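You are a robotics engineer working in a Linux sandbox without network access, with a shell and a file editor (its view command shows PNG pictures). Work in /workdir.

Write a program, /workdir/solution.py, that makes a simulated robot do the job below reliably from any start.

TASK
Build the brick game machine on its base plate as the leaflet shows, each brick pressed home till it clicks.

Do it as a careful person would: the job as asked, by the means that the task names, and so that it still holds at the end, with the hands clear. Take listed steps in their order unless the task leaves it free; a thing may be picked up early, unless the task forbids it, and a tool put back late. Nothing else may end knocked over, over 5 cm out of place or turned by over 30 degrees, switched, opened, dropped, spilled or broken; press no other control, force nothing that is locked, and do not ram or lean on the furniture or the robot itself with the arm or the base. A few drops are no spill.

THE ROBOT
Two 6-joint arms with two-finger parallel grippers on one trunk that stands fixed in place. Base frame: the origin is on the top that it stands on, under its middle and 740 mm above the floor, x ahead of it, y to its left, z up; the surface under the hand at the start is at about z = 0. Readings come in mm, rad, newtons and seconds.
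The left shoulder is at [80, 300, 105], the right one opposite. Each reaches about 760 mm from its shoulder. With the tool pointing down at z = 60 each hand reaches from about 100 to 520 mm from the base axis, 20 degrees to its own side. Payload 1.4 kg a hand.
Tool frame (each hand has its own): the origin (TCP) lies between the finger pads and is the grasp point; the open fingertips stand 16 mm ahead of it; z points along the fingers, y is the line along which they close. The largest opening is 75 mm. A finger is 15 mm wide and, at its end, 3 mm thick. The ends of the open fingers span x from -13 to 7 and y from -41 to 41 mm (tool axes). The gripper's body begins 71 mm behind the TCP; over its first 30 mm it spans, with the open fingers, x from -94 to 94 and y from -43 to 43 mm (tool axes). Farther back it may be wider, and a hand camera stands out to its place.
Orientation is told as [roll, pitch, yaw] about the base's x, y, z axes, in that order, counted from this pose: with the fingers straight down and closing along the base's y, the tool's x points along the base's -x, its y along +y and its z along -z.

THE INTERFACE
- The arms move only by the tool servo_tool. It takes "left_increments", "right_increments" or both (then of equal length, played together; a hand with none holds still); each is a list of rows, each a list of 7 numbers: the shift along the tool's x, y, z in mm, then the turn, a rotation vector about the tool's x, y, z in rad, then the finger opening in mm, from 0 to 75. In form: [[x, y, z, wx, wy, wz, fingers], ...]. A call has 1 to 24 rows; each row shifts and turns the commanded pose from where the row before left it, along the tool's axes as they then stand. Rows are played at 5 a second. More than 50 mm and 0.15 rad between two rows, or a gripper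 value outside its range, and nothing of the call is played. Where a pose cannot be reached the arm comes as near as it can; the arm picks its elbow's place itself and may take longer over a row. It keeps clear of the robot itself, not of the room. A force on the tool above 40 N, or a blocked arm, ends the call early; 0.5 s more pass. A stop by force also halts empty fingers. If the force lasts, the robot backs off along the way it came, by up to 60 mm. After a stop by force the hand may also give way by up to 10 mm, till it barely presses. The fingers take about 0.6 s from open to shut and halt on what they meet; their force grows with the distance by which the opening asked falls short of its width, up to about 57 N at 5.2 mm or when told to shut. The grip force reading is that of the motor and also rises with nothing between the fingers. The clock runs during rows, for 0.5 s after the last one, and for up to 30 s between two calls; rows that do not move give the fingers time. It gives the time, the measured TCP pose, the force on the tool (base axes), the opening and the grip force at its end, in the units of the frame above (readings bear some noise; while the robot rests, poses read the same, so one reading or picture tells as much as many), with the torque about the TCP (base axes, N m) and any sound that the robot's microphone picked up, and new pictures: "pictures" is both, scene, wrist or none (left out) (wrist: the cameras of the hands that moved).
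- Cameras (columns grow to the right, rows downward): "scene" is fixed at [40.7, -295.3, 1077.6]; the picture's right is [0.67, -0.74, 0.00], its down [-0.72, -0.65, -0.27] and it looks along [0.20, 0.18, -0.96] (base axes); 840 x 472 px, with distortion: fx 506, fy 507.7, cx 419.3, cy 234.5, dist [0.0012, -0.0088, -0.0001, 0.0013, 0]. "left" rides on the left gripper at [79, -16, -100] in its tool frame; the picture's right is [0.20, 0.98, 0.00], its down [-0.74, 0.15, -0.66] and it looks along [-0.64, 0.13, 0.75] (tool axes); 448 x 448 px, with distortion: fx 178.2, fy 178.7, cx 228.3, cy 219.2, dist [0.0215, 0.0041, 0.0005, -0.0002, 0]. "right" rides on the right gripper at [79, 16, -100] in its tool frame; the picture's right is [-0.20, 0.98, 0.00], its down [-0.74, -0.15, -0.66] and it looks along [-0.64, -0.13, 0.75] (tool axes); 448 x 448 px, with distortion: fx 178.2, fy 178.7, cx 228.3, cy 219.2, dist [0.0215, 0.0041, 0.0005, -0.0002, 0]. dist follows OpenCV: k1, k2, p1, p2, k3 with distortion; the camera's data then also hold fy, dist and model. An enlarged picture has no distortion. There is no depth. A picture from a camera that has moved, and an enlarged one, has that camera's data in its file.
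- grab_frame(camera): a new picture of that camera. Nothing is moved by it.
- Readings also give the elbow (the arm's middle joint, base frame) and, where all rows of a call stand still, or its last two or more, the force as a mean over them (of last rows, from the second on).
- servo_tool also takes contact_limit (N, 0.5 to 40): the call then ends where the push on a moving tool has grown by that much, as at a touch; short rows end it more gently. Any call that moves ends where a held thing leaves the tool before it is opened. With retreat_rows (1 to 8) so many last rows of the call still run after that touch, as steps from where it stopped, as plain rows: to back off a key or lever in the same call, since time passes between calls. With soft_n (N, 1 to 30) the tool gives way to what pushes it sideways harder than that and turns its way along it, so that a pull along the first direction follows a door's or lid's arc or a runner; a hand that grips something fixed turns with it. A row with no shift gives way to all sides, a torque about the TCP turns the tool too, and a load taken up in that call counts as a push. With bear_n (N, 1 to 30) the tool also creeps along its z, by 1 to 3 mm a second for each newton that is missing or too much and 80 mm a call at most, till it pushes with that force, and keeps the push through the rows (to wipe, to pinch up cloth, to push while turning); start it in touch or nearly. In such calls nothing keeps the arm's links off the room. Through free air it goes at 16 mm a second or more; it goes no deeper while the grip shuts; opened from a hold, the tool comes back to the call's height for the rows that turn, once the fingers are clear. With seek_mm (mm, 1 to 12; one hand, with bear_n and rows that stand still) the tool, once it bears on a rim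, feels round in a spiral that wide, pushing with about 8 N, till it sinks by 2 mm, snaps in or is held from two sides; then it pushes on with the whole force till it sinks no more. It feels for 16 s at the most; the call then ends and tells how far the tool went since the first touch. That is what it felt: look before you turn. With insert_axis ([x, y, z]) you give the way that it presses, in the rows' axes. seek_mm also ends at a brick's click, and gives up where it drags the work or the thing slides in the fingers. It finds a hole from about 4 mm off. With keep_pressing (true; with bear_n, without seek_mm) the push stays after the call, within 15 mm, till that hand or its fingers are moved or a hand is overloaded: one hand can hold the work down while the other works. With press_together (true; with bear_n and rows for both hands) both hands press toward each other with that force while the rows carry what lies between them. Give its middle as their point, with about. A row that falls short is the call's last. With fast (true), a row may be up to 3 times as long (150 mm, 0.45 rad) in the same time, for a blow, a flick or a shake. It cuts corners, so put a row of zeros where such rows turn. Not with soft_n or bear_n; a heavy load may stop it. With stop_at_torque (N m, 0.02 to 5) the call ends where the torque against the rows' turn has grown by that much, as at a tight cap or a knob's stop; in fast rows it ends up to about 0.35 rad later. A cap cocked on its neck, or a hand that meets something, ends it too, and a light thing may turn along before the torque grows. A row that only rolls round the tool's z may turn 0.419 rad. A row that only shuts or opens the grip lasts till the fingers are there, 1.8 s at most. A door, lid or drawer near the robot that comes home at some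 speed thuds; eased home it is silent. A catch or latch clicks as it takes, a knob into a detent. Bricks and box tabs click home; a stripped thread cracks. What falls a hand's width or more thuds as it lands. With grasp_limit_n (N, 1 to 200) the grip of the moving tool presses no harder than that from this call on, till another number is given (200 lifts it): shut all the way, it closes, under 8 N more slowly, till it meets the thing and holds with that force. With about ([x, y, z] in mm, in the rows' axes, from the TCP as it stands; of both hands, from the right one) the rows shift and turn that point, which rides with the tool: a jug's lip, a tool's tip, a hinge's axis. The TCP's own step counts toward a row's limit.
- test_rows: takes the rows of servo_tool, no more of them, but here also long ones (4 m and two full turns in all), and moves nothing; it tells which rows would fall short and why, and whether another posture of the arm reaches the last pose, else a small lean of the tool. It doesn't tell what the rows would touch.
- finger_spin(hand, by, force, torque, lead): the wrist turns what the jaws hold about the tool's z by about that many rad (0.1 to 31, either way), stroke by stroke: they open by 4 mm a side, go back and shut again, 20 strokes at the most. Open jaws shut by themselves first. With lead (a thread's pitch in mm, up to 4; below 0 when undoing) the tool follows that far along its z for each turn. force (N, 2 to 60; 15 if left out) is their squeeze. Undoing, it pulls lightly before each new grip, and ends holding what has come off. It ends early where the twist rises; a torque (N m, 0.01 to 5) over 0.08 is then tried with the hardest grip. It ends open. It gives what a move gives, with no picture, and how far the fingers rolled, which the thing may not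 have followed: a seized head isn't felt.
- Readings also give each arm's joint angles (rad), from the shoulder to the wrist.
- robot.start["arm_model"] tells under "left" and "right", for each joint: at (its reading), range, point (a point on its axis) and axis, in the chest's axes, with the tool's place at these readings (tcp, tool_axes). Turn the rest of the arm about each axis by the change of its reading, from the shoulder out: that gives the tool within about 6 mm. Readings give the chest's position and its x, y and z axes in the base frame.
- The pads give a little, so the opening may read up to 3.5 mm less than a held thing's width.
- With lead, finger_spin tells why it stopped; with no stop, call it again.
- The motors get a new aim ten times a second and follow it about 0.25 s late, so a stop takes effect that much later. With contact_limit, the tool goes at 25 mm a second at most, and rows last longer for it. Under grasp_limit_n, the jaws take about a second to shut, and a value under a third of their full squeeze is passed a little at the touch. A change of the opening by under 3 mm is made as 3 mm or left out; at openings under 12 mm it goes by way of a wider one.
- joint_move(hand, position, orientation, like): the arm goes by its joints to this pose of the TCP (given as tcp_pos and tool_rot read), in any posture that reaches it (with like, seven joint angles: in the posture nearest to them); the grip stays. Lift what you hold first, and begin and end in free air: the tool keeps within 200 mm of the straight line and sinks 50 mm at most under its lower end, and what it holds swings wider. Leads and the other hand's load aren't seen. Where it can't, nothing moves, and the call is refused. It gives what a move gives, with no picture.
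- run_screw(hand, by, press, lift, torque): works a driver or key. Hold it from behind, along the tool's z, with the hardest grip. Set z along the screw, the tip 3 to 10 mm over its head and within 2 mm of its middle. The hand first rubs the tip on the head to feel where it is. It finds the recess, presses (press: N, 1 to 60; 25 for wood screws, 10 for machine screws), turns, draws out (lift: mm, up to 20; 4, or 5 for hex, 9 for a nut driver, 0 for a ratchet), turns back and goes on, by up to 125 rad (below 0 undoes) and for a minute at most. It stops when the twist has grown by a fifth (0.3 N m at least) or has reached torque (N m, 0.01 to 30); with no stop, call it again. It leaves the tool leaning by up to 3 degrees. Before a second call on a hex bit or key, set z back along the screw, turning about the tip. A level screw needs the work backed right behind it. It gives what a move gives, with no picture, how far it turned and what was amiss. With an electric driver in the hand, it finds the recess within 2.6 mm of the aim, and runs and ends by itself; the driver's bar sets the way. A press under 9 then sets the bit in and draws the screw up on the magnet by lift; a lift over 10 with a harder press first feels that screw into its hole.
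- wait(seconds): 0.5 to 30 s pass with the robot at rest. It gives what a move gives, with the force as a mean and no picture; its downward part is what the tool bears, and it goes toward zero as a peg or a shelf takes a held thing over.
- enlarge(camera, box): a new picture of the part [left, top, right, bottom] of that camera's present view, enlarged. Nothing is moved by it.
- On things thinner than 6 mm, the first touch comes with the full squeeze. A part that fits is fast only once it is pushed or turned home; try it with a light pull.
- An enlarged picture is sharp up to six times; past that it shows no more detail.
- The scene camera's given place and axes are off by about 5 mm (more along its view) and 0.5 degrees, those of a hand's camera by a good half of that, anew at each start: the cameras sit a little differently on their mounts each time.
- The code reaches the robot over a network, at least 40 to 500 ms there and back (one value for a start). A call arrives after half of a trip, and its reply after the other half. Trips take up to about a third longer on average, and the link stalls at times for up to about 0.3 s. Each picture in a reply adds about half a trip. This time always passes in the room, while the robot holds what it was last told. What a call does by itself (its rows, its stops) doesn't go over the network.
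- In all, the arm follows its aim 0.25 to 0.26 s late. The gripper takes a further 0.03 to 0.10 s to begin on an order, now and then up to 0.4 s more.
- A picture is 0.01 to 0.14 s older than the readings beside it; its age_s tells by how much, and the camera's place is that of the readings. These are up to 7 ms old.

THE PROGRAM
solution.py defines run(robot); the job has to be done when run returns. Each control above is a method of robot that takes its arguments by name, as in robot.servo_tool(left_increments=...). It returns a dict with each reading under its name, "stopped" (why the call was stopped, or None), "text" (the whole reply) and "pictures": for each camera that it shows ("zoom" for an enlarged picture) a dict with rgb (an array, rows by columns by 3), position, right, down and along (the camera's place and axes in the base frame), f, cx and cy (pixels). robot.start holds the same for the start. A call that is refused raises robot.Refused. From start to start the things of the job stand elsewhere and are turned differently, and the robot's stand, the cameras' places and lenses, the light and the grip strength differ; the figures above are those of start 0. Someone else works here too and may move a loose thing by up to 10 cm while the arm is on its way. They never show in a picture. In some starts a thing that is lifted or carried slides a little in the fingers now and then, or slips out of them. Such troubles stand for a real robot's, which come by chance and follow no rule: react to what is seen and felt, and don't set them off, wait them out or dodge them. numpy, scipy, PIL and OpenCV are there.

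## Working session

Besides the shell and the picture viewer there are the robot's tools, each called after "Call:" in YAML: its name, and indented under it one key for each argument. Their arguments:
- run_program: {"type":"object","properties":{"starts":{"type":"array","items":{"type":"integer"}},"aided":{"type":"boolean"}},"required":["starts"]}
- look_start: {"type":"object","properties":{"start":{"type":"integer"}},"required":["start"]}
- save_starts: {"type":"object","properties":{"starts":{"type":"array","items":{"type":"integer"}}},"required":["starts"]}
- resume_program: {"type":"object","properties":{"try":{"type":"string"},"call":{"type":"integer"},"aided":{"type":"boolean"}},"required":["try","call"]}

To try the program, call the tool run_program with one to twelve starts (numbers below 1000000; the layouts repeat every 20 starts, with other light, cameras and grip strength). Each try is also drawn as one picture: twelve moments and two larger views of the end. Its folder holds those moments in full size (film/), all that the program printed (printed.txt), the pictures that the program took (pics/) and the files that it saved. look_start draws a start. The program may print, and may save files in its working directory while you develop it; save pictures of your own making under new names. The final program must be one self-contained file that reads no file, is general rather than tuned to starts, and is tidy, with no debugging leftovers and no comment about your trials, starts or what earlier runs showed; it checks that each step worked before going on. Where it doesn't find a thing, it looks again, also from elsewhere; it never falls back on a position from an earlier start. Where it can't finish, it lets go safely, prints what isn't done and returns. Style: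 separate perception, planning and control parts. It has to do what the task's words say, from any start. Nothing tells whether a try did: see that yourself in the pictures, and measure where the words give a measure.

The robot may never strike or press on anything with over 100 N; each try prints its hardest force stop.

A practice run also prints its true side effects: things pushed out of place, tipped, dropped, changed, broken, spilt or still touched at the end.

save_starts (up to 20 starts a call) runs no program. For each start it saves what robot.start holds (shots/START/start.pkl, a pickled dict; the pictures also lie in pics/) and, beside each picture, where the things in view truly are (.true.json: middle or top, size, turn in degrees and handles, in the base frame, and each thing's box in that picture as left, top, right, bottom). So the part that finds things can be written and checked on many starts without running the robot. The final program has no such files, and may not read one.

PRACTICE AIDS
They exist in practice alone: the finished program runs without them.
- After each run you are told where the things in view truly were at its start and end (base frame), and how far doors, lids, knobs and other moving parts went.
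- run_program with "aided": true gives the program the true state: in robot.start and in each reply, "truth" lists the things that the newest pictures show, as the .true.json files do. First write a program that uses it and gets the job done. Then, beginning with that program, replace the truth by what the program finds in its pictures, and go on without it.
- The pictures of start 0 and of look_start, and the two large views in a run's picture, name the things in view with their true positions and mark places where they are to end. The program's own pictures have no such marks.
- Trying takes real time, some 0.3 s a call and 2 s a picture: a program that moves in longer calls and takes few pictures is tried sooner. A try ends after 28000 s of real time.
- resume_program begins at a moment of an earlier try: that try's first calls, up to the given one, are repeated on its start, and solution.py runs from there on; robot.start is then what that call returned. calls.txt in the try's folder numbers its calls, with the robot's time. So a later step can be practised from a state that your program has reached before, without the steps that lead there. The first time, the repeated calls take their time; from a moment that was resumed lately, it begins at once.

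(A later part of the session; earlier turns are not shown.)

View /workdir/tmp/m0.jpg

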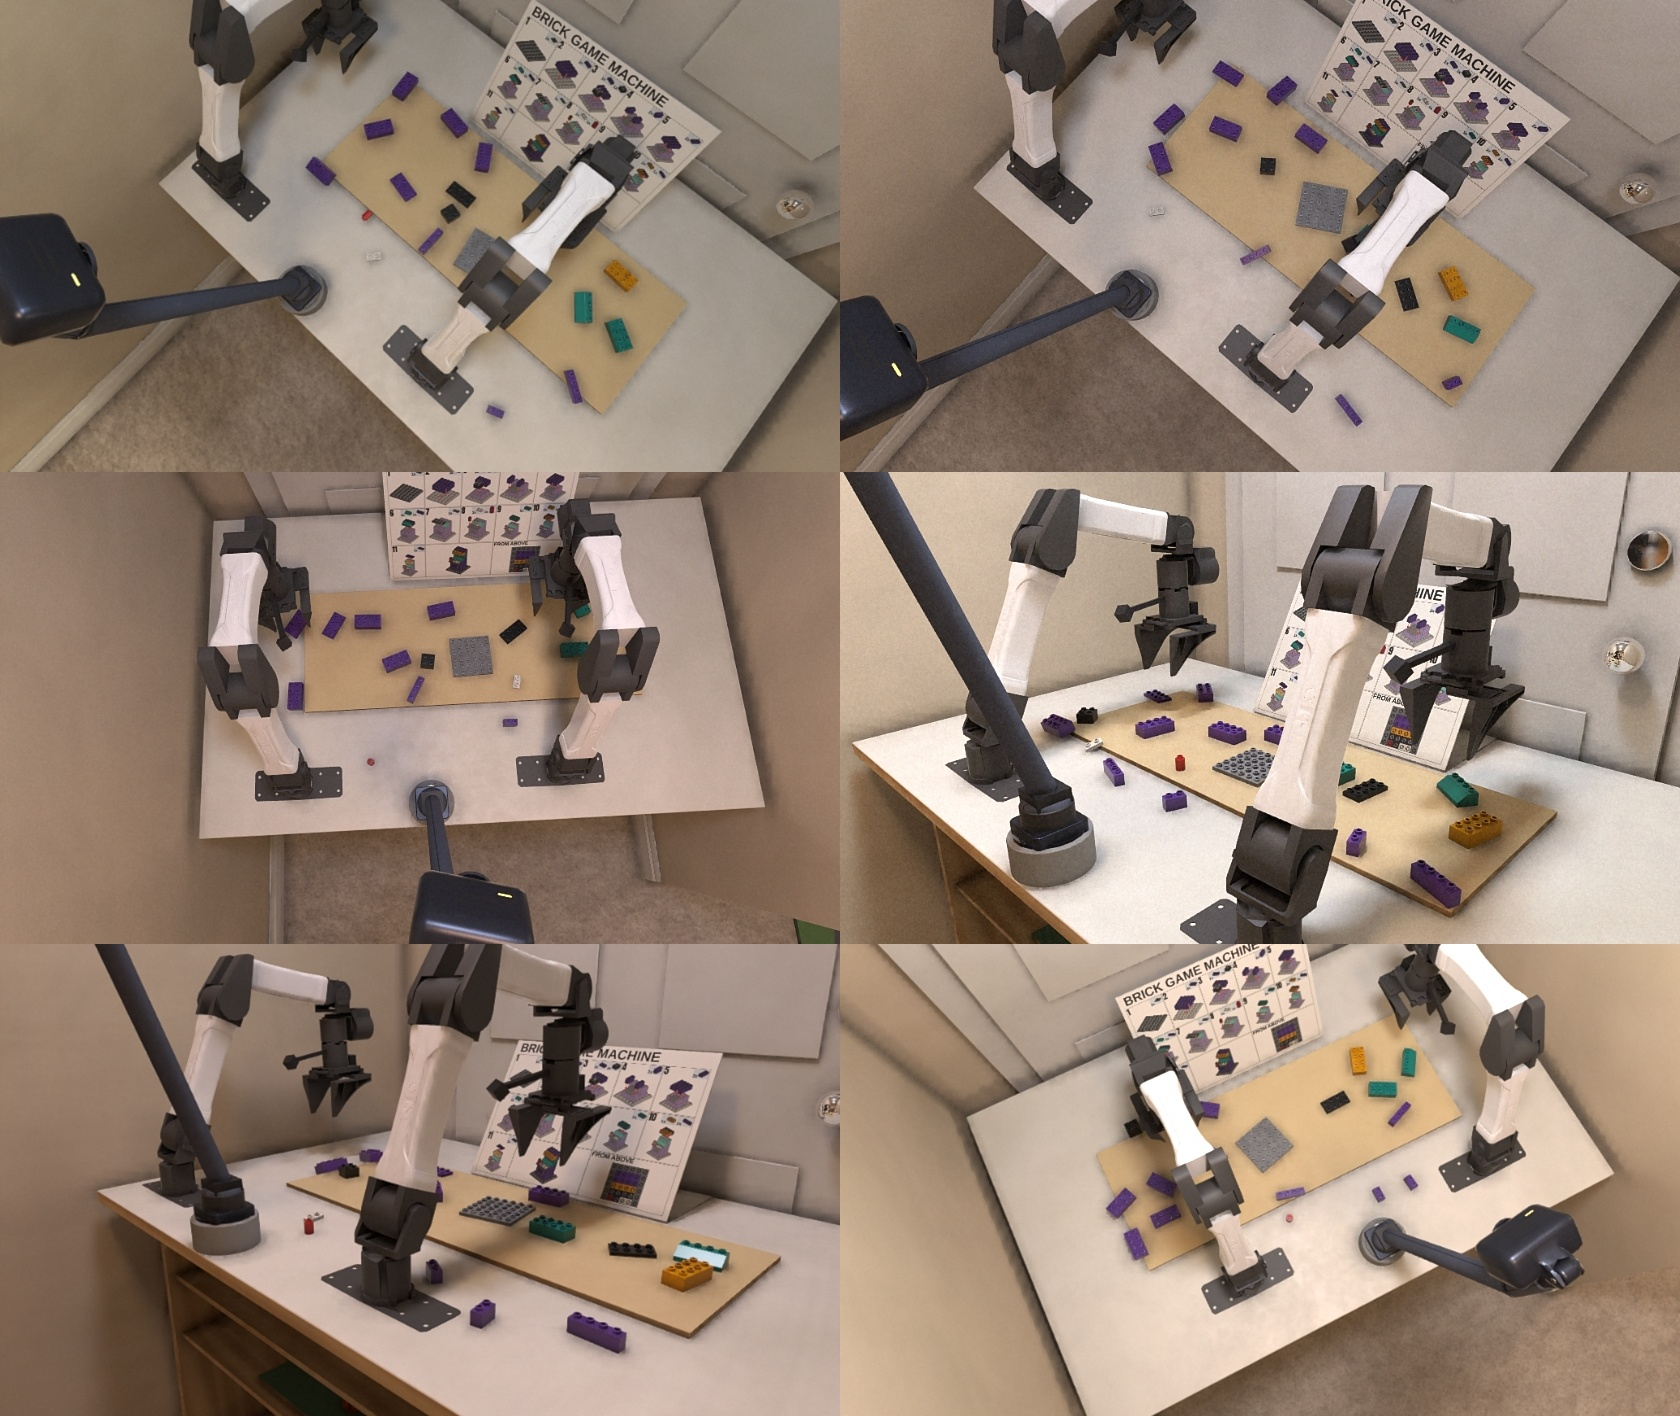

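View /workdir/tmp/m1.jpg

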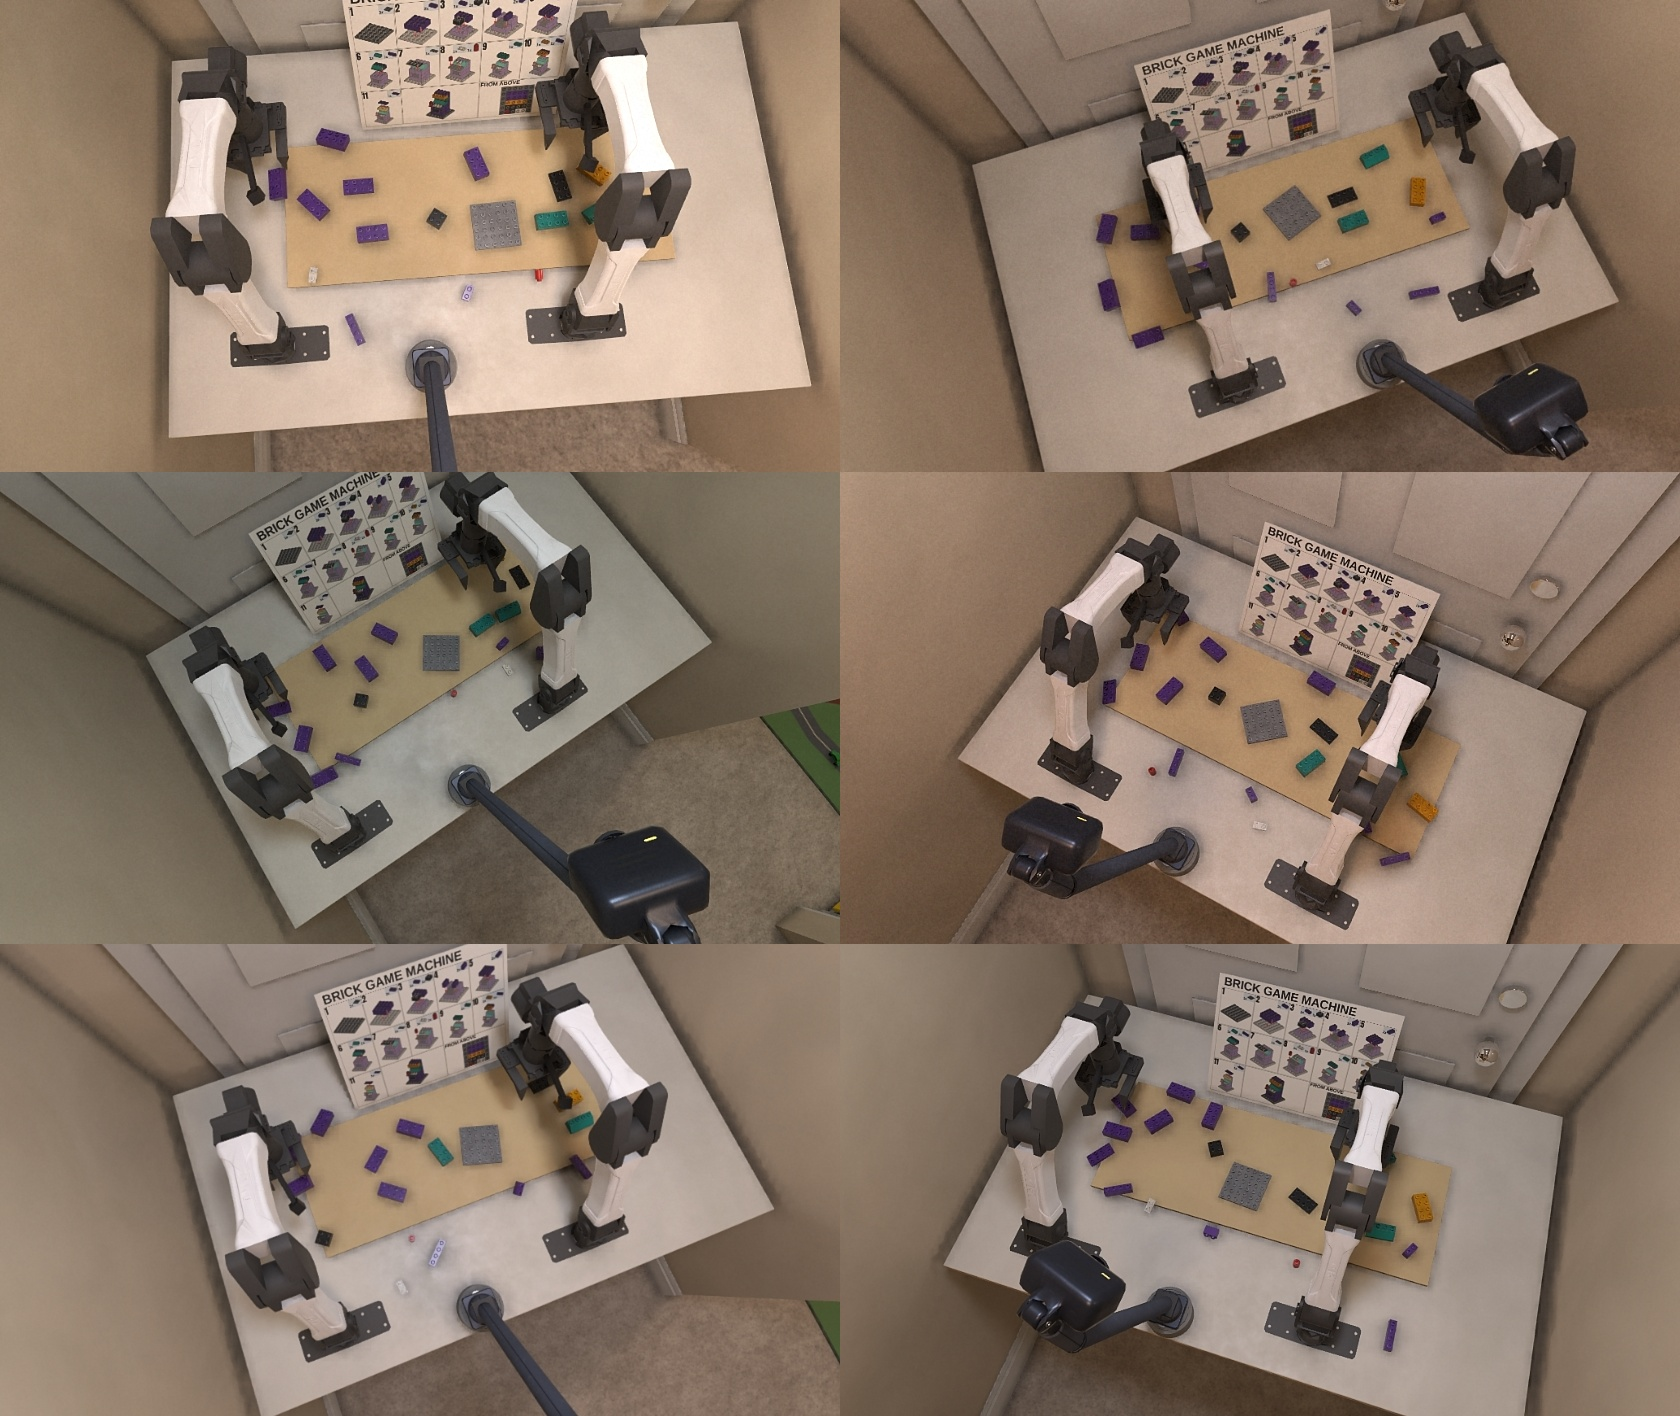

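View /workdir/tmp/m2.jpg

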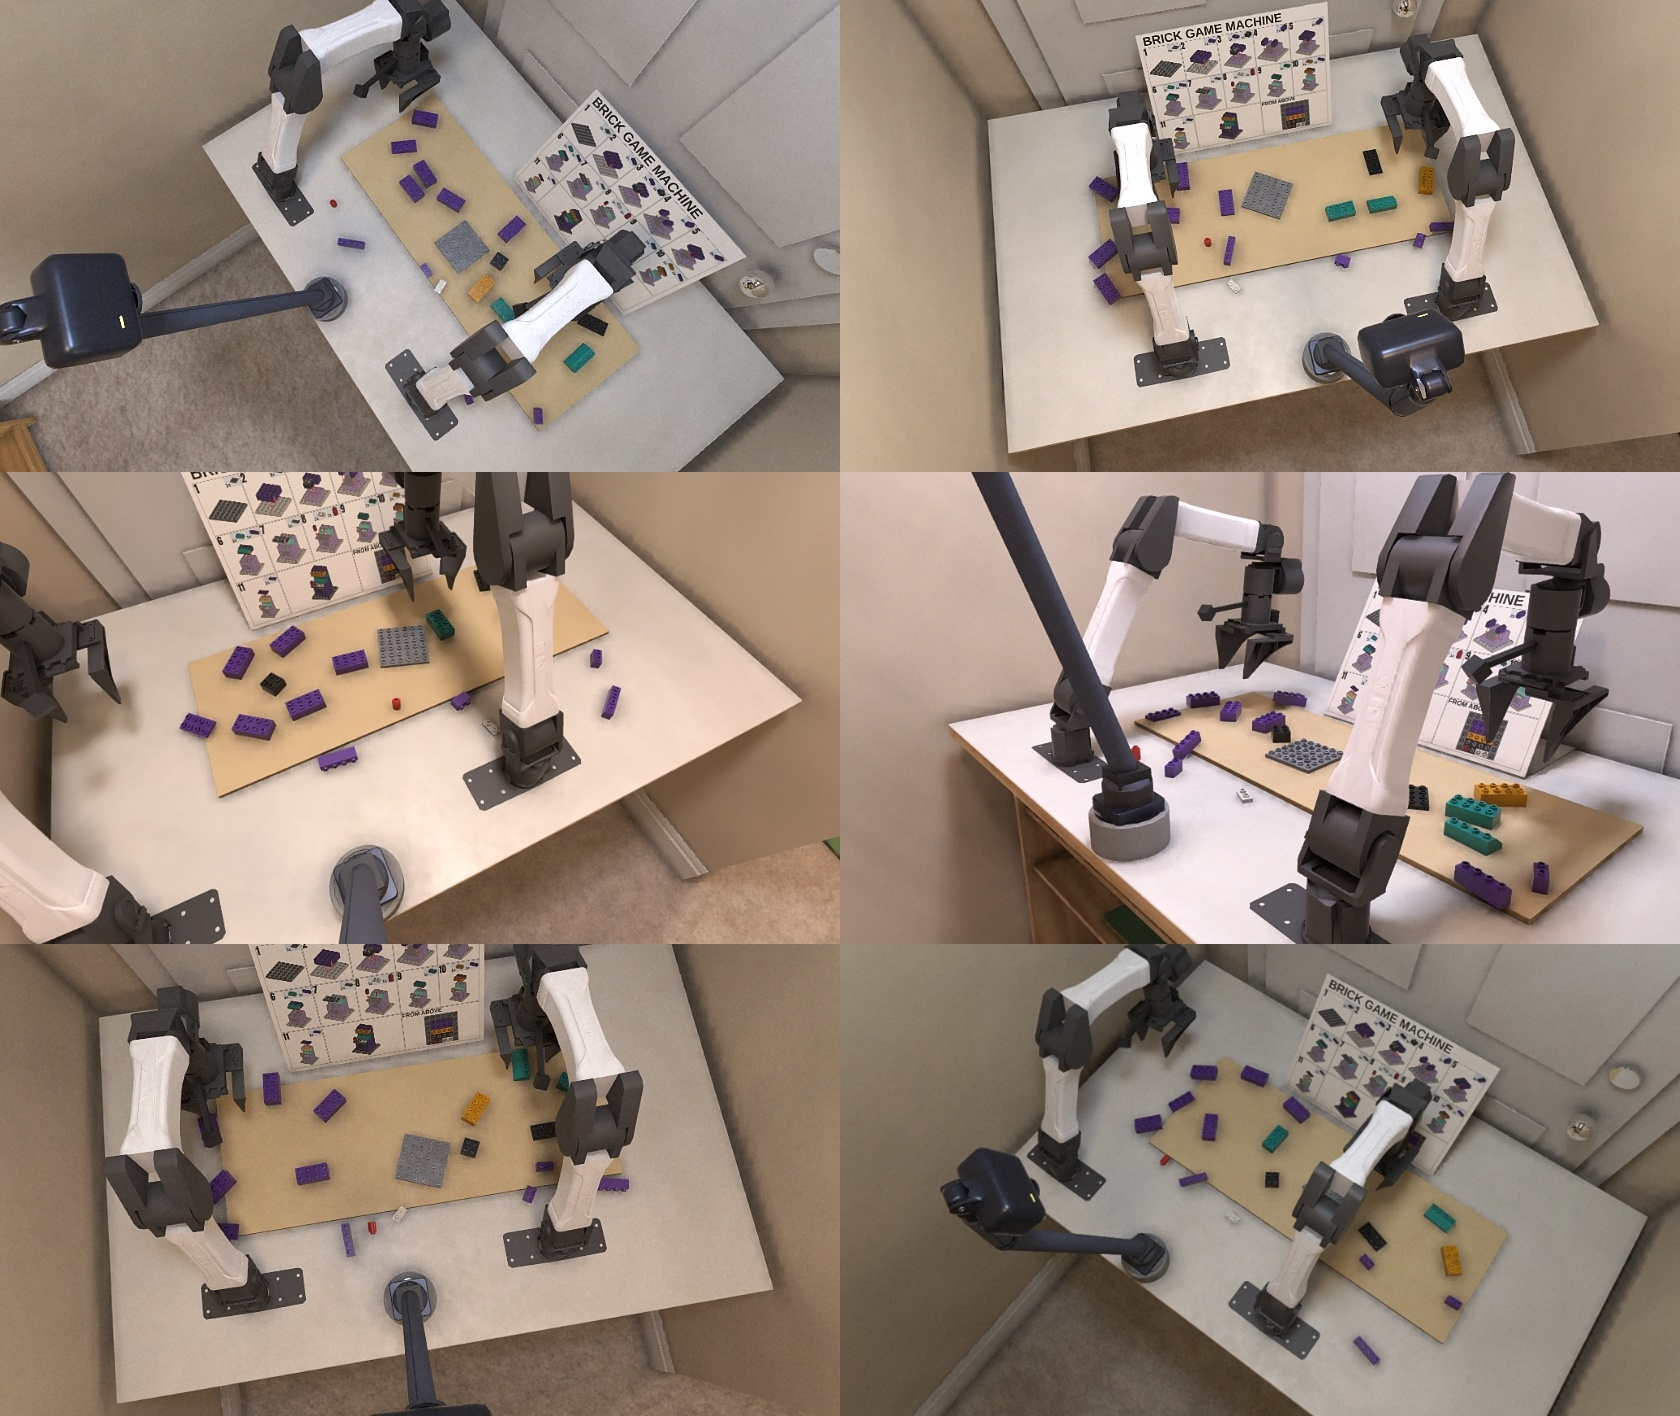

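```bash
cd /workdir; python3 -c "
import pickle,numpy as np
np.set_printoptions(precision=3,suppress=True,linewidth=200)
for s in range(20):
    d=pickle.load(open(f'shots/{s}/start.pkl','rb'))
    p=d['pictures']['scene']; l=d['pictures']['left'];r=d['pictures']['right']
    print(s,p['position'],p['along'],p['f'],p['rgb'].shape,'|',l['f'],l['cx'],l['cy'],l['rgb'].shape,l.get('model'),l.get('dist'),r['f'], d['chest position'])
"
```

```text
0 [  40.7 -295.3 1077.6] [ 0.199  0.18  -0.963] 506.0 (472, 840, 3) | 178.2 228.3 219.2 (448, 448, 3) radial [ 0.021  0.004  0.001 -0.     0.   ] 178.2 [0.1, -0.1, 104.8]
1 [ 108.4 -244.  1089.6] [ 0.142  0.116 -0.983] 525.3 (472, 840, 3) | 178.2 228.3 219.2 (448, 448, 3) radial [ 0.021  0.004  0.001 -0.     0.   ] 178.2 [0.0, 0.1, 105.0]
2 [ -23.7   26.6 1105.5] [ 0.214 -0.013 -0.977] 477.7 (472, 840, 3) | 178.2 228.3 219.2 (448, 448, 3) radial [ 0.021  0.004  0.001 -0.     0.   ] 178.2 [0.2, -0.2, 105.1]
3 [-311.1 -638.4  429.2] [ 0.682  0.648 -0.338] 634.0 (472, 840, 3) | 178.2 228.3 219.2 (448, 448, 3) radial [ 0.021  0.004  0.001 -0.     0.   ] 178.2 [0.0, -0.1, 105.0]
4 [-413.6 -857.6  368.4] [ 0.674  0.682 -0.284] 634.0 (472, 840, 3) | 178.2 228.3 219.2 (448, 448, 3) radial [ 0.021  0.004  0.001 -0.     0.   ] 178.2 [-0.1, -0.1, 105.2]
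5 [ -85.1  338.2 1399.7] [ 0.238 -0.119 -0.964] 634.0 (472, 840, 3) | 178.2 228.3 219.2 (448, 448, 3) radial [ 0.021  0.004  0.001 -0.     0.   ] 178.2 [-0.2, 0.1, 105.1]
6 [  76.    19.1 1059.4] [ 0.175 -0.013 -0.984] 514.8 (472, 840, 3) | 178.2 228.3 219.2 (448, 448, 3) radial [ 0.021  0.004  0.001 -0.     0.   ] 178.2 [-0.0, 0.1, 105.0]
7 [ -57.4  298.9 1379.3] [ 0.288 -0.104 -0.952] 634.0 (472, 840, 3) | 178.2 228.3 219.2 (448, 448, 3) radial [ 0.021  0.004  0.001 -0.     0.   ] 178.2 [0.2, -0.0, 105.1]
8 [  48.5  105.2 1063.3] [ 0.167 -0.11  -0.98 ] 420.9 (472, 840, 3) | 178.2 228.3 219.2 (448, 448, 3) radial [ 0.021  0.004  0.001 -0.     0.   ] 178.2 [0.0, -0.1, 104.8]
9 [-132.4 -285.8 1413.3] [ 0.346  0.179 -0.921] 634.0 (472, 840, 3) | 178.2 228.3 219.2 (448, 448, 3) radial [ 0.021  0.004  0.001 -0.     0.   ] 178.2 [-0.1, 0.0, 104.9]
10 [ 102.3  118.6 1038.6] [ 0.218 -0.083 -0.972] 438.7 (472, 840, 3) | 178.2 228.3 219.2 (448, 448, 3) radial [ 0.021  0.004  0.001 -0.     0.   ] 178.2 [-0.0, 0.1, 104.9]
11 [-226.1 -271.7 1353. ] [ 0.384  0.12  -0.915] 634.0 (472, 840, 3) | 178.2 228.3 219.2 (448, 448, 3) radial [ 0.021  0.004  0.001 -0.     0.   ] 178.2 [-0.1, 0.2, 104.9]
12 [ 116.4 -226.8 1090.2] [ 0.145  0.2   -0.969] 461.1 (472, 840, 3) | 178.2 228.3 219.2 (448, 448, 3) radial [ 0.021  0.004  0.001 -0.     0.   ] 178.2 [-0.1, -0.1, 105.1]
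13 [-219.8  196.6 1349.5] [ 0.368 -0.081 -0.926] 634.0 (472, 840, 3) | 178.2 228.3 219.2 (448, 448, 3) radial [ 0.021  0.004  0.001 -0.     0.   ] 178.2 [-0.1, -0.1, 105.0]
14 [-96.8 -30.5 627.2] [ 0.47  -0.227 -0.853] 392.8 (472, 840, 3) | 178.2 228.3 219.2 (448, 448, 3) radial [ 0.021  0.004  0.001 -0.     0.   ] 178.2 [-0.1, -0.1, 104.9]
15 [-344.6 -652.1  411.3] [ 0.62   0.72  -0.313] 634.0 (472, 840, 3) | 178.2 228.3 219.2 (448, 448, 3) radial [ 0.021  0.004  0.001 -0.     0.   ] 178.2 [-0.0, 0.1, 105.0]
16 [   1.7  -11.3 1081.3] [ 0.215 -0.036 -0.976] 545.3 (472, 840, 3) | 178.2 228.3 219.2 (448, 448, 3) radial [ 0.021  0.004  0.001 -0.     0.   ] 178.2 [-0.0, -0.1, 104.8]
17 [-176.9 -433.2 1351.5] [ 0.326  0.236 -0.915] 634.0 (472, 840, 3) | 178.2 228.3 219.2 (448, 448, 3) radial [ 0.021  0.004  0.001 -0.     0.   ] 178.2 [0.0, -0.0, 104.9]
18 [-622.6 -818.3  614.3] [ 0.652  0.656 -0.379] 634.0 (472, 840, 3) | 178.2 228.3 219.2 (448, 448, 3) radial [ 0.021  0.004  0.001 -0.     0.   ] 178.2 [0.1, -0.2, 105.1]
19 [ 131.9  -93.9 1082.7] [ 0.09   0.16  -0.983] 629.7 (472, 840, 3) | 178.2 228.3 219.2 (448, 448, 3) radial [ 0.021  0.004  0.001 -0.     0.   ] 178.2 [0.1, 0.1, 105.0]
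```

```bash
cd /workdir; cat > solution.py <<'EOF'
import numpy as np, pickle
def run(robot):
    print(robot.start.keys())
    print(robot.start.get('truth'))
    r=robot.joint_move(hand='right',position=[420,-60,150],orientation=[0,-0.35,0.15])
    print(r['text'])
    r=robot.grab_frame(camera='right'); print(r['text']); print(r.keys())
    for box in [[0,0,448,448],[0,100,224,324],[224,100,448,324]]:
        r=robot.enlarge(camera='right',box=box); print(r['text'])
        print({a:(b if a!='rgb' else b.shape) for a,b in r['pictures']['zoom'].items()})
    r=robot.joint_move(hand='right',position=[300,-400,150],orientation=[0,0,0])
    for box in [[290,0,500,160],[295,20,395,100],[390,10,490,90],[300,70,400,160],[390,60,500,140]]:
        r=robot.enlarge(camera='scene',box=box); print(r['text'])
        print({a:(b if a!='rgb' else b.shape) for a,b in r['pictures']['zoom'].items()})
EOF
```

```text
(no output)
```

Call:
run_program:
  starts: [13]
  aided: true

```text
start 13: the program ran to its end; ended at 6 s after 11 calls; force stops 0; side effects: none; picture: runs/003_start13/film.png
truly, at the start (base frame, mm): grey base plate middle [399.0, 40.0, 14.0], turned -32.0 degrees; purple two-by-four brick middle [330.0, 429.0, 21.0], turned -58.0 degrees; purple two-by-four brick middle [394.0, 280.0, 21.0], turned 76.0 degrees; black two-by-two brick middle [325.0, 324.0, 21.0], turned -135.0 degrees; purple two-by-four brick middle [247.0, 432.0, 21.0], turned -155.0 degrees; purple one-by-two brick middle [215.0, -273.0, 17.0], turned -33.0 degrees; purple one-by-two brick middle [205.0, -91.0, 8.0], turned 59.0 degrees; purple two-by-four brick middle [485.0, 227.0, 21.0], turned -4.0 degrees; purple two-by-four brick middle [489.0, 410.0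, 21.0], turned -135.0 degrees; purple one-by-four brick middle [235.0, -338.0, 21.0], turned 79.0 degrees; teal two-by-four sloped brick middle [320.0, -214.0, 21.0], turned 0.0 degrees; black two-by-four building plate middle [432.0, -225.0, 14.0], turned 180.0 degrees; red round brick middle [309.0, 197.0, 21.0], turned 166.0 degrees; white one-by-two building plate middle [200.0, 160.0, 5.0], turned 30.0 degrees; teal two-by-four brick middle [321.0, -116.0, 21.0], turned 93.0 degrees; purple one-by-four brick middle [279.0, 153.0, 21.0], turned -22.0 degrees
truly, at the end (base frame, mm): grey base plate middle [399.0, 40.0, 14.0], turned -32.0 degrees; purple two-by-four brick middle [330.0, 429.0, 21.0], turned -58.0 degrees; purple two-by-four brick middle [394.0, 280.0, 21.0], turned 76.0 degrees; black two-by-two brick middle [325.0, 324.0, 21.0], turned -135.0 degrees; purple two-by-four brick middle [247.0, 432.0, 21.0], turned -155.0 degrees; purple one-by-two brick middle [215.0, -273.0, 17.0], turned -33.0 degrees; purple one-by-two brick middle [205.0, -91.0, 8.0], turned 59.0 degrees; purple two-by-four brick middle [485.0, 227.0, 21.0], turned -4.0 degrees; purple two-by-four brick middle [489.0, 410.0, 21.0], turned -135.0 degrees; purple one-by-four brick middle [235.0, -338.0, 21.0], turned 79.0 degrees; teal two-by-four sloped brick middle [320.0, -214.0, 21.0], turned 0.0 degrees; black two-by-four building plate middle [432.0, -225.0, 14.0], turned 180.0 degrees; red round brick middle [309.0, 197.0, 21.0], turned 166.0 degrees; white one-by-two building plate middle [200.0, 160.0, 5.0], turned 30.0 degrees; teal two-by-four brick middle [321.0, -116.0, 21.0], turned 93.0 degrees; purple one-by-four brick middle [279.0, 153.0, 21.0], turned -22.0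 degrees
1.0, 0.0], [0.0, 0.0, 1.0]]
taken
dict_keys(['stopped', 'text', 'taken', 'truth', 'pictures'])
1.04 times; it has an f, cx and cy of its own
{'position': array([300.7, -63.7, 222.4]), 'right': array([0.0197, 0.9974, 0.0688]), 'down': array([ 0.5039, -0.0693,  0.861 ]), 'along': array([ 0.8636,  0.0177, -0.504 ]), 'f': 185.4, 'cx': 227.7, 'cy': 219.8, 'age_s': 0.049, 'rgb': (448, 448, 3)}
2.02 times; it has an f, cx and cy of its own
{'position': array([300.8, -63.6, 222.4]), 'right': array([0.0203, 0.9974, 0.0687]), 'down': array([ 0.5037, -0.0695,  0.8611]), 'along': array([ 0.8637,  0.0171, -0.5039]), 'f': 360.6, 'cx': 444.9, 'cy': 238.3, 'age_s': 0.057, 'rgb': (448, 448, 3)}
2.02 times; it has an f, cx and cy of its own
{'position': array([300.8, -63.6, 222.4]), 'right': array([0.0204, 0.9974, 0.0687]), 'down': array([ 0.5037, -0.0696,  0.8611]), 'along': array([ 0.8637,  0.017 , -0.5039]), 'f': 360.6, 'cx': 14.1, 'cy': 238.3, 'age_s': 0.041, 'rgb': (448, 448, 3)}
2.97 times; it has an f, cx and cy of its own
{'position': array([-219.8,  196.6, 1349.5]), 'right': array([-0.215 , -0.9766,  0.    ]), 'down': array([-0.9045,  0.1992, -0.3771]), 'along': array([ 0.3682, -0.0811, -0.9262]), 'f': 1884.5, 'cx': 492.4, 'cy': 694.9, 'age_s': 0.024, 'rgb': (475, 840, 3)}
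5.94 times; it has an f, cx and cy of its own
{'position': array([-219.8,  196.6, 1349.5]), 'right': array([-0.215 , -0.9766,  0.    ]), 'down': array([-0.9045,  0.1992, -0.3771]), 'along': array([ 0.3682, -0.0811, -0.9262]), 'f': 3767.0, 'cx': 861.9, 'cy': 1270.7, 'age_s': 0.052, 'rgb': (475, 840, 3)}
5.94 times; it has an f, cx and cy of its own
{'position': array([-219.8,  196.6, 1349.5]), 'right': array([-0.215 , -0.9766,  0.    ]), 'down': array([-0.9045,  0.1992, -0.3771]), 'along': array([ 0.3682, -0.0811, -0.9262]), 'f': 3767.0, 'cx': 297.5, 'cy': 1329.5, 'age_s': 0.037, 'rgb': (475, 840, 3)}
5.29 times; it has an f, cx and cy of its own
{'position': array([-219.8,  196.6, 1349.5]), 'right': array([-0.215 , -0.9766,  0.    ]), 'down': array([-0.9045,  0.1992, -0.3771]), 'along': array([ 0.3682, -0.0811, -0.9262]), 'f': 3351.8, 'cx': 786.6, 'cy': 867.1, 'age_s': 0.021, 'rgb': (475, 840, 3)}
5.95 times; it has an f, cx and cy of its own
{'position': array([-219.8,  196.6, 1349.5]), 'right': array([-0.215 , -0.9766,  0.    ]), 'down': array([-0.9045,  0.1992, -0.3771]), 'along': array([ 0.3682, -0.0811, -0.9262]), 'f': 3770.9, 'cx': 267.3, 'cy': 1034.3, 'age_s': 0.039, 'rgb': (475, 840, 3)}
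```

```bash
cd /workdir; ls runs/003_start13 runs/003_start13/pics; head -c 1500 runs/003_start13/printed.txt; echo; sed -n 3,26p runs/003_start13/printed.txt; cat runs/003_start13/calls.txt; python3 -c "
import cv2,glob,numpy as np
f=sorted(glob.glob('runs/003_start13/pics/*.png'));print(f)
ims=[cv2.imread(x) for x in f]
z=[i for i in ims if i.shape[0]==475][-4:]
cv2.imwrite('tmp/a.png',np.vstack([np.hstack(z[:2]),np.hstack(z[2:])]))
"
```

```text
runs/003_start13:
calls.txt
film
film.png
pics
printed.txt
solution.py

runs/003_start13/pics:
000_left.json
000_left.png
000_right.json
000_right.png
000_scene.json
000_scene.png
002_right.json
002_right.png
003_zoom.json
003_zoom.png
004_zoom.json
004_zoom.png
005_zoom.json
005_zoom.png
007_zoom.json
007_zoom.png
008_zoom.json
008_zoom.png
009_zoom.json
009_zoom.png
011_zoom.json
011_zoom.png
012_zoom.json
012_zoom.png
dict_keys(['stopped', 'text', 't', 'left_tcp_pos', 'left_tool_rot', 'left_contact_force', 'left_torque', 'left_gripper_width', 'left_grasp_force', 'left_joint angles', 'left_elbow', 'right_tcp_pos', 'right_tool_rot', 'right_contact_force', 'right_torque', 'right_gripper_width', 'right_grasp_force', 'right_joint angles', 'right_elbow', 'chest position', 'chest axes', 'truth', 'pictures', 'arm_model'])
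[{'name': 'grey base plate', 'centre': [399.0, 40.0, 14.0], 'size': [96.0, 96.0, 11.0], 'yaw': -32.0, 'tilt': 0, 'foot_top_z': [9.0, 20.0]}, {'name': 'purple two-by-four brick', 'centre': [330.0, 429.0, 21.0], 'size': [64.0, 32.0, 23.0], 'yaw': -58.0, 'tilt': 0, 'foot_top_z': [9.0, 32.0]}, {'name': 'purple two-by-four brick', 'centre': [394.0, 280.0, 21.0], 'size': [64.0, 32.0, 23.0], 'yaw': 76.0, 'tilt': 0, 'foot_top_z': [9.0, 32.0]}, {'name': 'black two-by-two brick', 'centre': [325.0, 324.0, 21.0], 'size': [32.0, 32.0, 23.0], 'yaw': -135.0, 'tilt': 0, 'foot_top_z': [9.0, 32.0]}, {'name': 'purple two-by-four brick', 'centre': [247.0, 432.0, 21.0], 'size': [64.0, 32.0, 23.0], 'yaw': -155.0, 'tilt': 0, 'foot_top_z': [9.0, 32.0]}, {'name': 'purple one-by-two brick', 'centre': [215.0, -273.0, 17.0], 'size': [32.0, 16.0, 23.0], 'yaw': -33.0, 'tilt': 22, 'foot_top_z': [0.0, 35.0]}, {'name': 'purple one-by-two brick', 'centre': [205.0, -91.0, 8.0], 'size': [32.0, 16.0, 23.0], 'yaw': 59.0, 'tilt': 90, 'foot_top_z': [0.0, 16.0]}, {'name': 'purple two-by-four brick', 'centre': [485.0, 22
t: 1.2
left_tcp_pos: [399.5, 292.1, 113.9]
left_tool_rot: [-0.019, -0.002, 0.009]
left_contact_force: [0.8, -0.1, 0.3]
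left_torque: [-0.01, 0.0, -0.01]
left_gripper_width: 75.0
left_grasp_force: 0.0
left_joint angles: [0.01, 0.435, 0.0, 1.337, 1.368, 1.552, 0.019]
left_elbow: [191.1, 298.9, 344.1]
right_tcp_pos: [405.3, -57.4, 153.3]
right_tool_rot: [0.012, -0.32, 0.206]
right_contact_force: [-5.8, -3.2, -2.7]
right_torque: [-0.05, 0.14, 0.07]
right_gripper_width: 75.0
right_grasp_force: 0.2
right_joint angles: [0.618, 0.49, 0.0, 1.091, 1.262, 1.686, 0.393]
right_elbow: [178.1, -216.1, 338.0]
chest position: [-0.1, -0.1, 105.0]
chest axes: [[1.0, 0.0001, 0.0], [-0.0001, 1.0, 0.0], [0.0, 0.0, 1.0]]
taken
dict_keys(['stopped', 'text', 'taken', 'truth', 'pictures'])
1.04 times; it has an f, cx and cy of its own
{'position': array([300.7, -63.7, 222.4]), 'right': array([0.0197, 0.9974, 0.0688]), 'down': array([ 0.5039, -0.0693,  0.861 ]), 'along': array([ 0.8636,  0.0177, -0.504 ]), 'f': 185.4, 'cx': 227.7, 'cy': 219.8, 'age_s': 0.049, 'rgb': (448, 448, 3)}
2.02 times; it has an f, cx and cy of its own
1 1.2 s joint_move
2 1.4 s grab_frame
3 1.8 s enlarge
4 2.1 s enlarge
5 2.5 s enlarge
6 4.1 s joint_move
7 4.3 s enlarge
8 4.7 s enlarge
9 5.1 s enlarge
10 5.4 s enlarge
11 5.8 s enlarge
['runs/003_start13/pics/000_left.png', 'runs/003_start13/pics/000_right.png', 'runs/003_start13/pics/000_scene.png', 'runs/003_start13/pics/002_right.png', 'runs/003_start13/pics/003_zoom.png', 'runs/003_start13/pics/004_zoom.png', 'runs/003_start13/pics/005_zoom.png', 'runs/003_start13/pics/007_zoom.png', 'runs/003_start13/pics/008_zoom.png', 'runs/003_start13/pics/009_zoom.png', 'runs/003_start13/pics/011_zoom.png', 'runs/003_start13/pics/012_zoom.png']
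```

View /workdir/tmp/a.png

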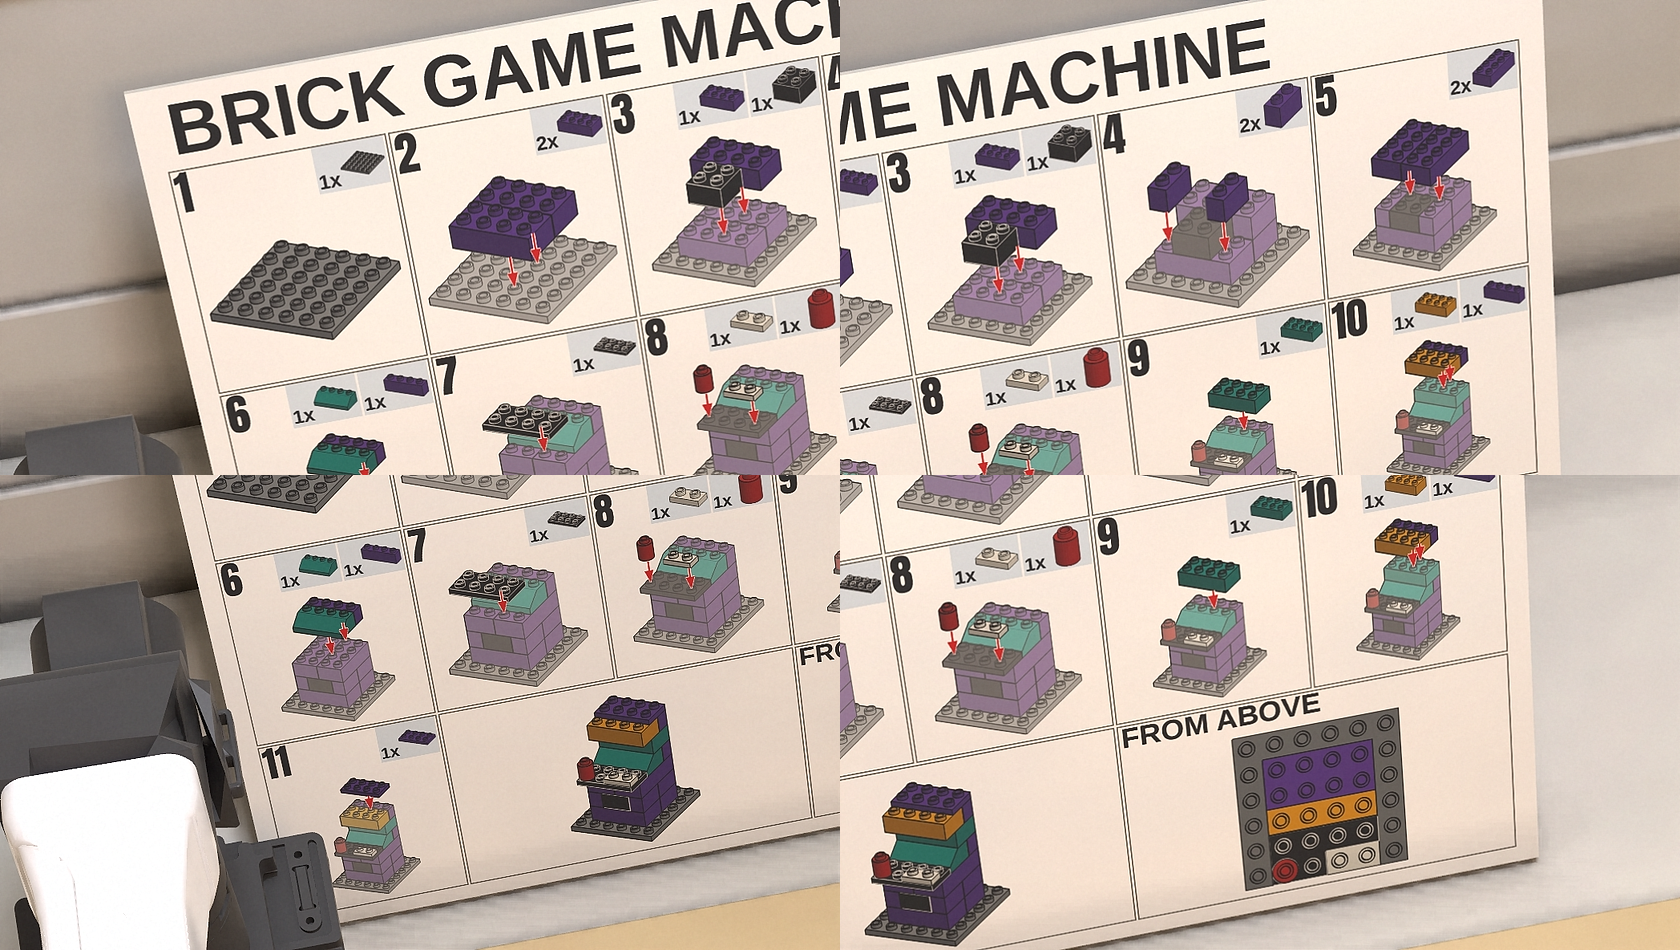

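```bash
cd /workdir; cat > solution.py <<'EOF'
import numpy as np, pickle
def run(robot):
    r=robot.joint_move(hand='right',position=[150,-620,100],orientation=[0,0,-1.0])
    print(r['text'])
    r=robot.joint_move(hand='right',position=[100,-700,100],orientation=[0,0,-1.5])
    r=robot.grab_frame(camera='scene')
    for y in (0,45,90):
      for x in (180,290,390):
        r=robot.enlarge(camera='scene',box=[x,y,x+120,y+67])
EOF
python3 -c "
import cv2
cv2.imwrite('tmp/a.png',cv2.hconcat([cv2.imread('runs/003_start13/pics/00%s.png'%k) for k in ['2_right','4_zoom','5_zoom']]))"
```

```text
(no output)
```

View /workdir/tmp/a.png

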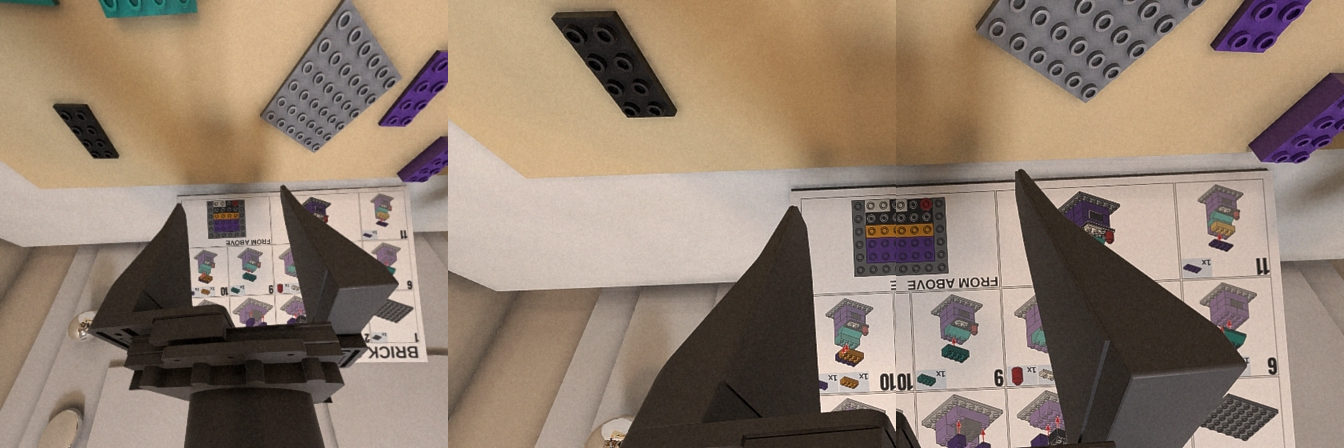

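```bash
cd /workdir; cat > solution.py <<'EOF'
import numpy as np, pickle, cv2
def run(robot):
    r=robot.joint_move(hand='right',position=[470,20,290],orientation=[0,-1.05,0.0])
    print(r['text'])
    r=robot.grab_frame(camera='right')
    P=[]
    for y in (0,70,140):
      for x in (90,160,230,300):
        r=robot.enlarge(camera='right',box=[x,y,x+80,y+80]); P.append(r['pictures']['zoom'])
    pickle.dump(P,open('leaf.pkl','wb'))
EOF
```

```text
(no output)
```

Call:
run_program:
  starts: [13]
  aided: true

```text
start 13: the program ran to its end; ended at 6 s after 14 calls; force stops 0; side effects: none; picture: runs/004_start13/film.png
truly, at the start (base frame, mm): grey base plate middle [399.0, 40.0, 14.0], turned -32.0 degrees; purple two-by-four brick middle [330.0, 429.0, 21.0], turned -58.0 degrees; purple two-by-four brick middle [394.0, 280.0, 21.0], turned 76.0 degrees; black two-by-two brick middle [325.0, 324.0, 21.0], turned -135.0 degrees; purple two-by-four brick middle [247.0, 432.0, 21.0], turned -155.0 degrees; purple one-by-two brick middle [215.0, -273.0, 17.0], turned -33.0 degrees; purple one-by-two brick middle [205.0, -91.0, 8.0], turned 59.0 degrees; purple two-by-four brick middle [485.0, 227.0, 21.0], turned -4.0 degrees; purple two-by-four brick middle [489.0, 410.0, 21.0], turned -135.0 degrees; purple one-by-four brick middle [235.0, -338.0, 21.0], turned 79.0 degrees; teal two-by-four sloped brick middle [320.0, -214.0, 21.0], turned 0.0 degrees; black two-by-four building plate middle [432.0, -225.0, 14.0], turned 180.0 degrees; red round brick middle [309.0, 197.0, 21.0], turned 166.0 degrees; white one-by-two building plate middle [200.0, 160.0, 5.0], turned 30.0 degrees; teal two-by-four brick middle [321.0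, -116.0, 21.0], turned 93.0 degrees; purple one-by-four brick middle [279.0, 153.0, 21.0], turned -22.0 degrees
truly, at the end (base frame, mm): grey base plate middle [399.0, 40.0, 14.0], turned -32.0 degrees; purple two-by-four brick middle [330.0, 429.0, 21.0], turned -58.0 degrees; purple two-by-four brick middle [394.0, 280.0, 21.0], turned 76.0 degrees; black two-by-two brick middle [325.0, 324.0, 21.0], turned -135.0 degrees; purple two-by-four brick middle [247.0, 432.0, 21.0], turned -155.0 degrees; purple one-by-two brick middle [205.0, -91.0, 8.0], turned 59.0 degrees; purple two-by-four brick middle [485.0, 227.0, 21.0], turned -4.0 degrees; purple two-by-four brick middle [489.0, 410.0, 21.0], turned -135.0 degrees; purple one-by-four brick middle [235.0, -338.0, 21.0], turned 79.0 degrees; teal two-by-four sloped brick middle [320.0, -214.0, 21.0], turned 0.0 degrees; red round brick middle [309.0, 197.0, 21.0], turned 166.0 degrees; white one-by-two building plate middle [200.0, 160.0, 5.0], turned 30.0 degrees; teal two-by-four brick middle [321.0, -116.0, 21.0], turned 93.0 degrees; purple one-by-four brick middle [279.0, 153.0, 21.0], turned -22.0 degrees; purple two-by-four building plate middle [400.0, 137.0, 14.0], turned 176.0 degrees; brick model leaflet middle [651.0, 53.0, 133.0], turned -89.0 degrees
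t: 1.4
left_tcp_pos: [399.4, 292.1, 113.9]
left_tool_rot: [-0.019, -0.002, 0.009]
left_contact_force: [0.9, -0.1, 0.3]
left_torque: [0.0, 0.01, -0.01]
left_gripper_width: 75.0
left_grasp_force: 0.0
left_joint angles: [0.01, 0.435, 0.0, 1.337, 1.368, 1.552, 0.019]
left_elbow: [191.1, 298.9, 344.1]
right_tcp_pos: [455.5, 24.3, 288.0]
right_tool_rot: [-0.042, -1.009, 0.108]
right_contact_force: [-6.8, -8.2, -7.4]
right_torque: [-0.12, 0.14, 0.08]
right_gripper_width: 75.0
right_grasp_force: 0.2
right_joint angles: [0.853, 0.52, 0.0, 0.752, 1.03, 2.218, 0.471]
right_elbow: [159.1, -186.1, 334.0]
chest position: [-0.1, -0.1, 105.0]
chest axes: [[1.0, 0.0, 0.0], [0.0, 1.0, 0.0], [0.0, 0.0, 1.0]]
```

```bash
cd /workdir; ls runs/004_start13; cat > tmp/leaf.py <<'EOF'
import pickle,cv2,numpy as np
P=pickle.load(open('runs/004_start13/leaf.pkl','rb'))
F=1000
out=np.zeros((1300,1700,3),np.uint8)
for p in P:
    s=F/p['f']
    M=np.array([[s,0,780-s*p['cx']],[0,s,1230-s*p['cy']]])
    w=cv2.warpAffine(p['rgb'][...,::-1].copy(),M,(1700,1300),flags=cv2.INTER_CUBIC)
    m=cv2.warpAffine(np.ones((448,448),np.uint8)*255,M,(1700,1300))==255
    m=cv2.erode(m.astype(np.uint8),np.ones((5,5)))>0
    out[m]=w[m]
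cv2.imwrite('tmp/a.png',out[::-1,::-1])
EOF
python3 tmp/leaf.py
```

```text
calls.txt
film
film.png
leaf.pkl
pics
printed.txt
solution.py
```

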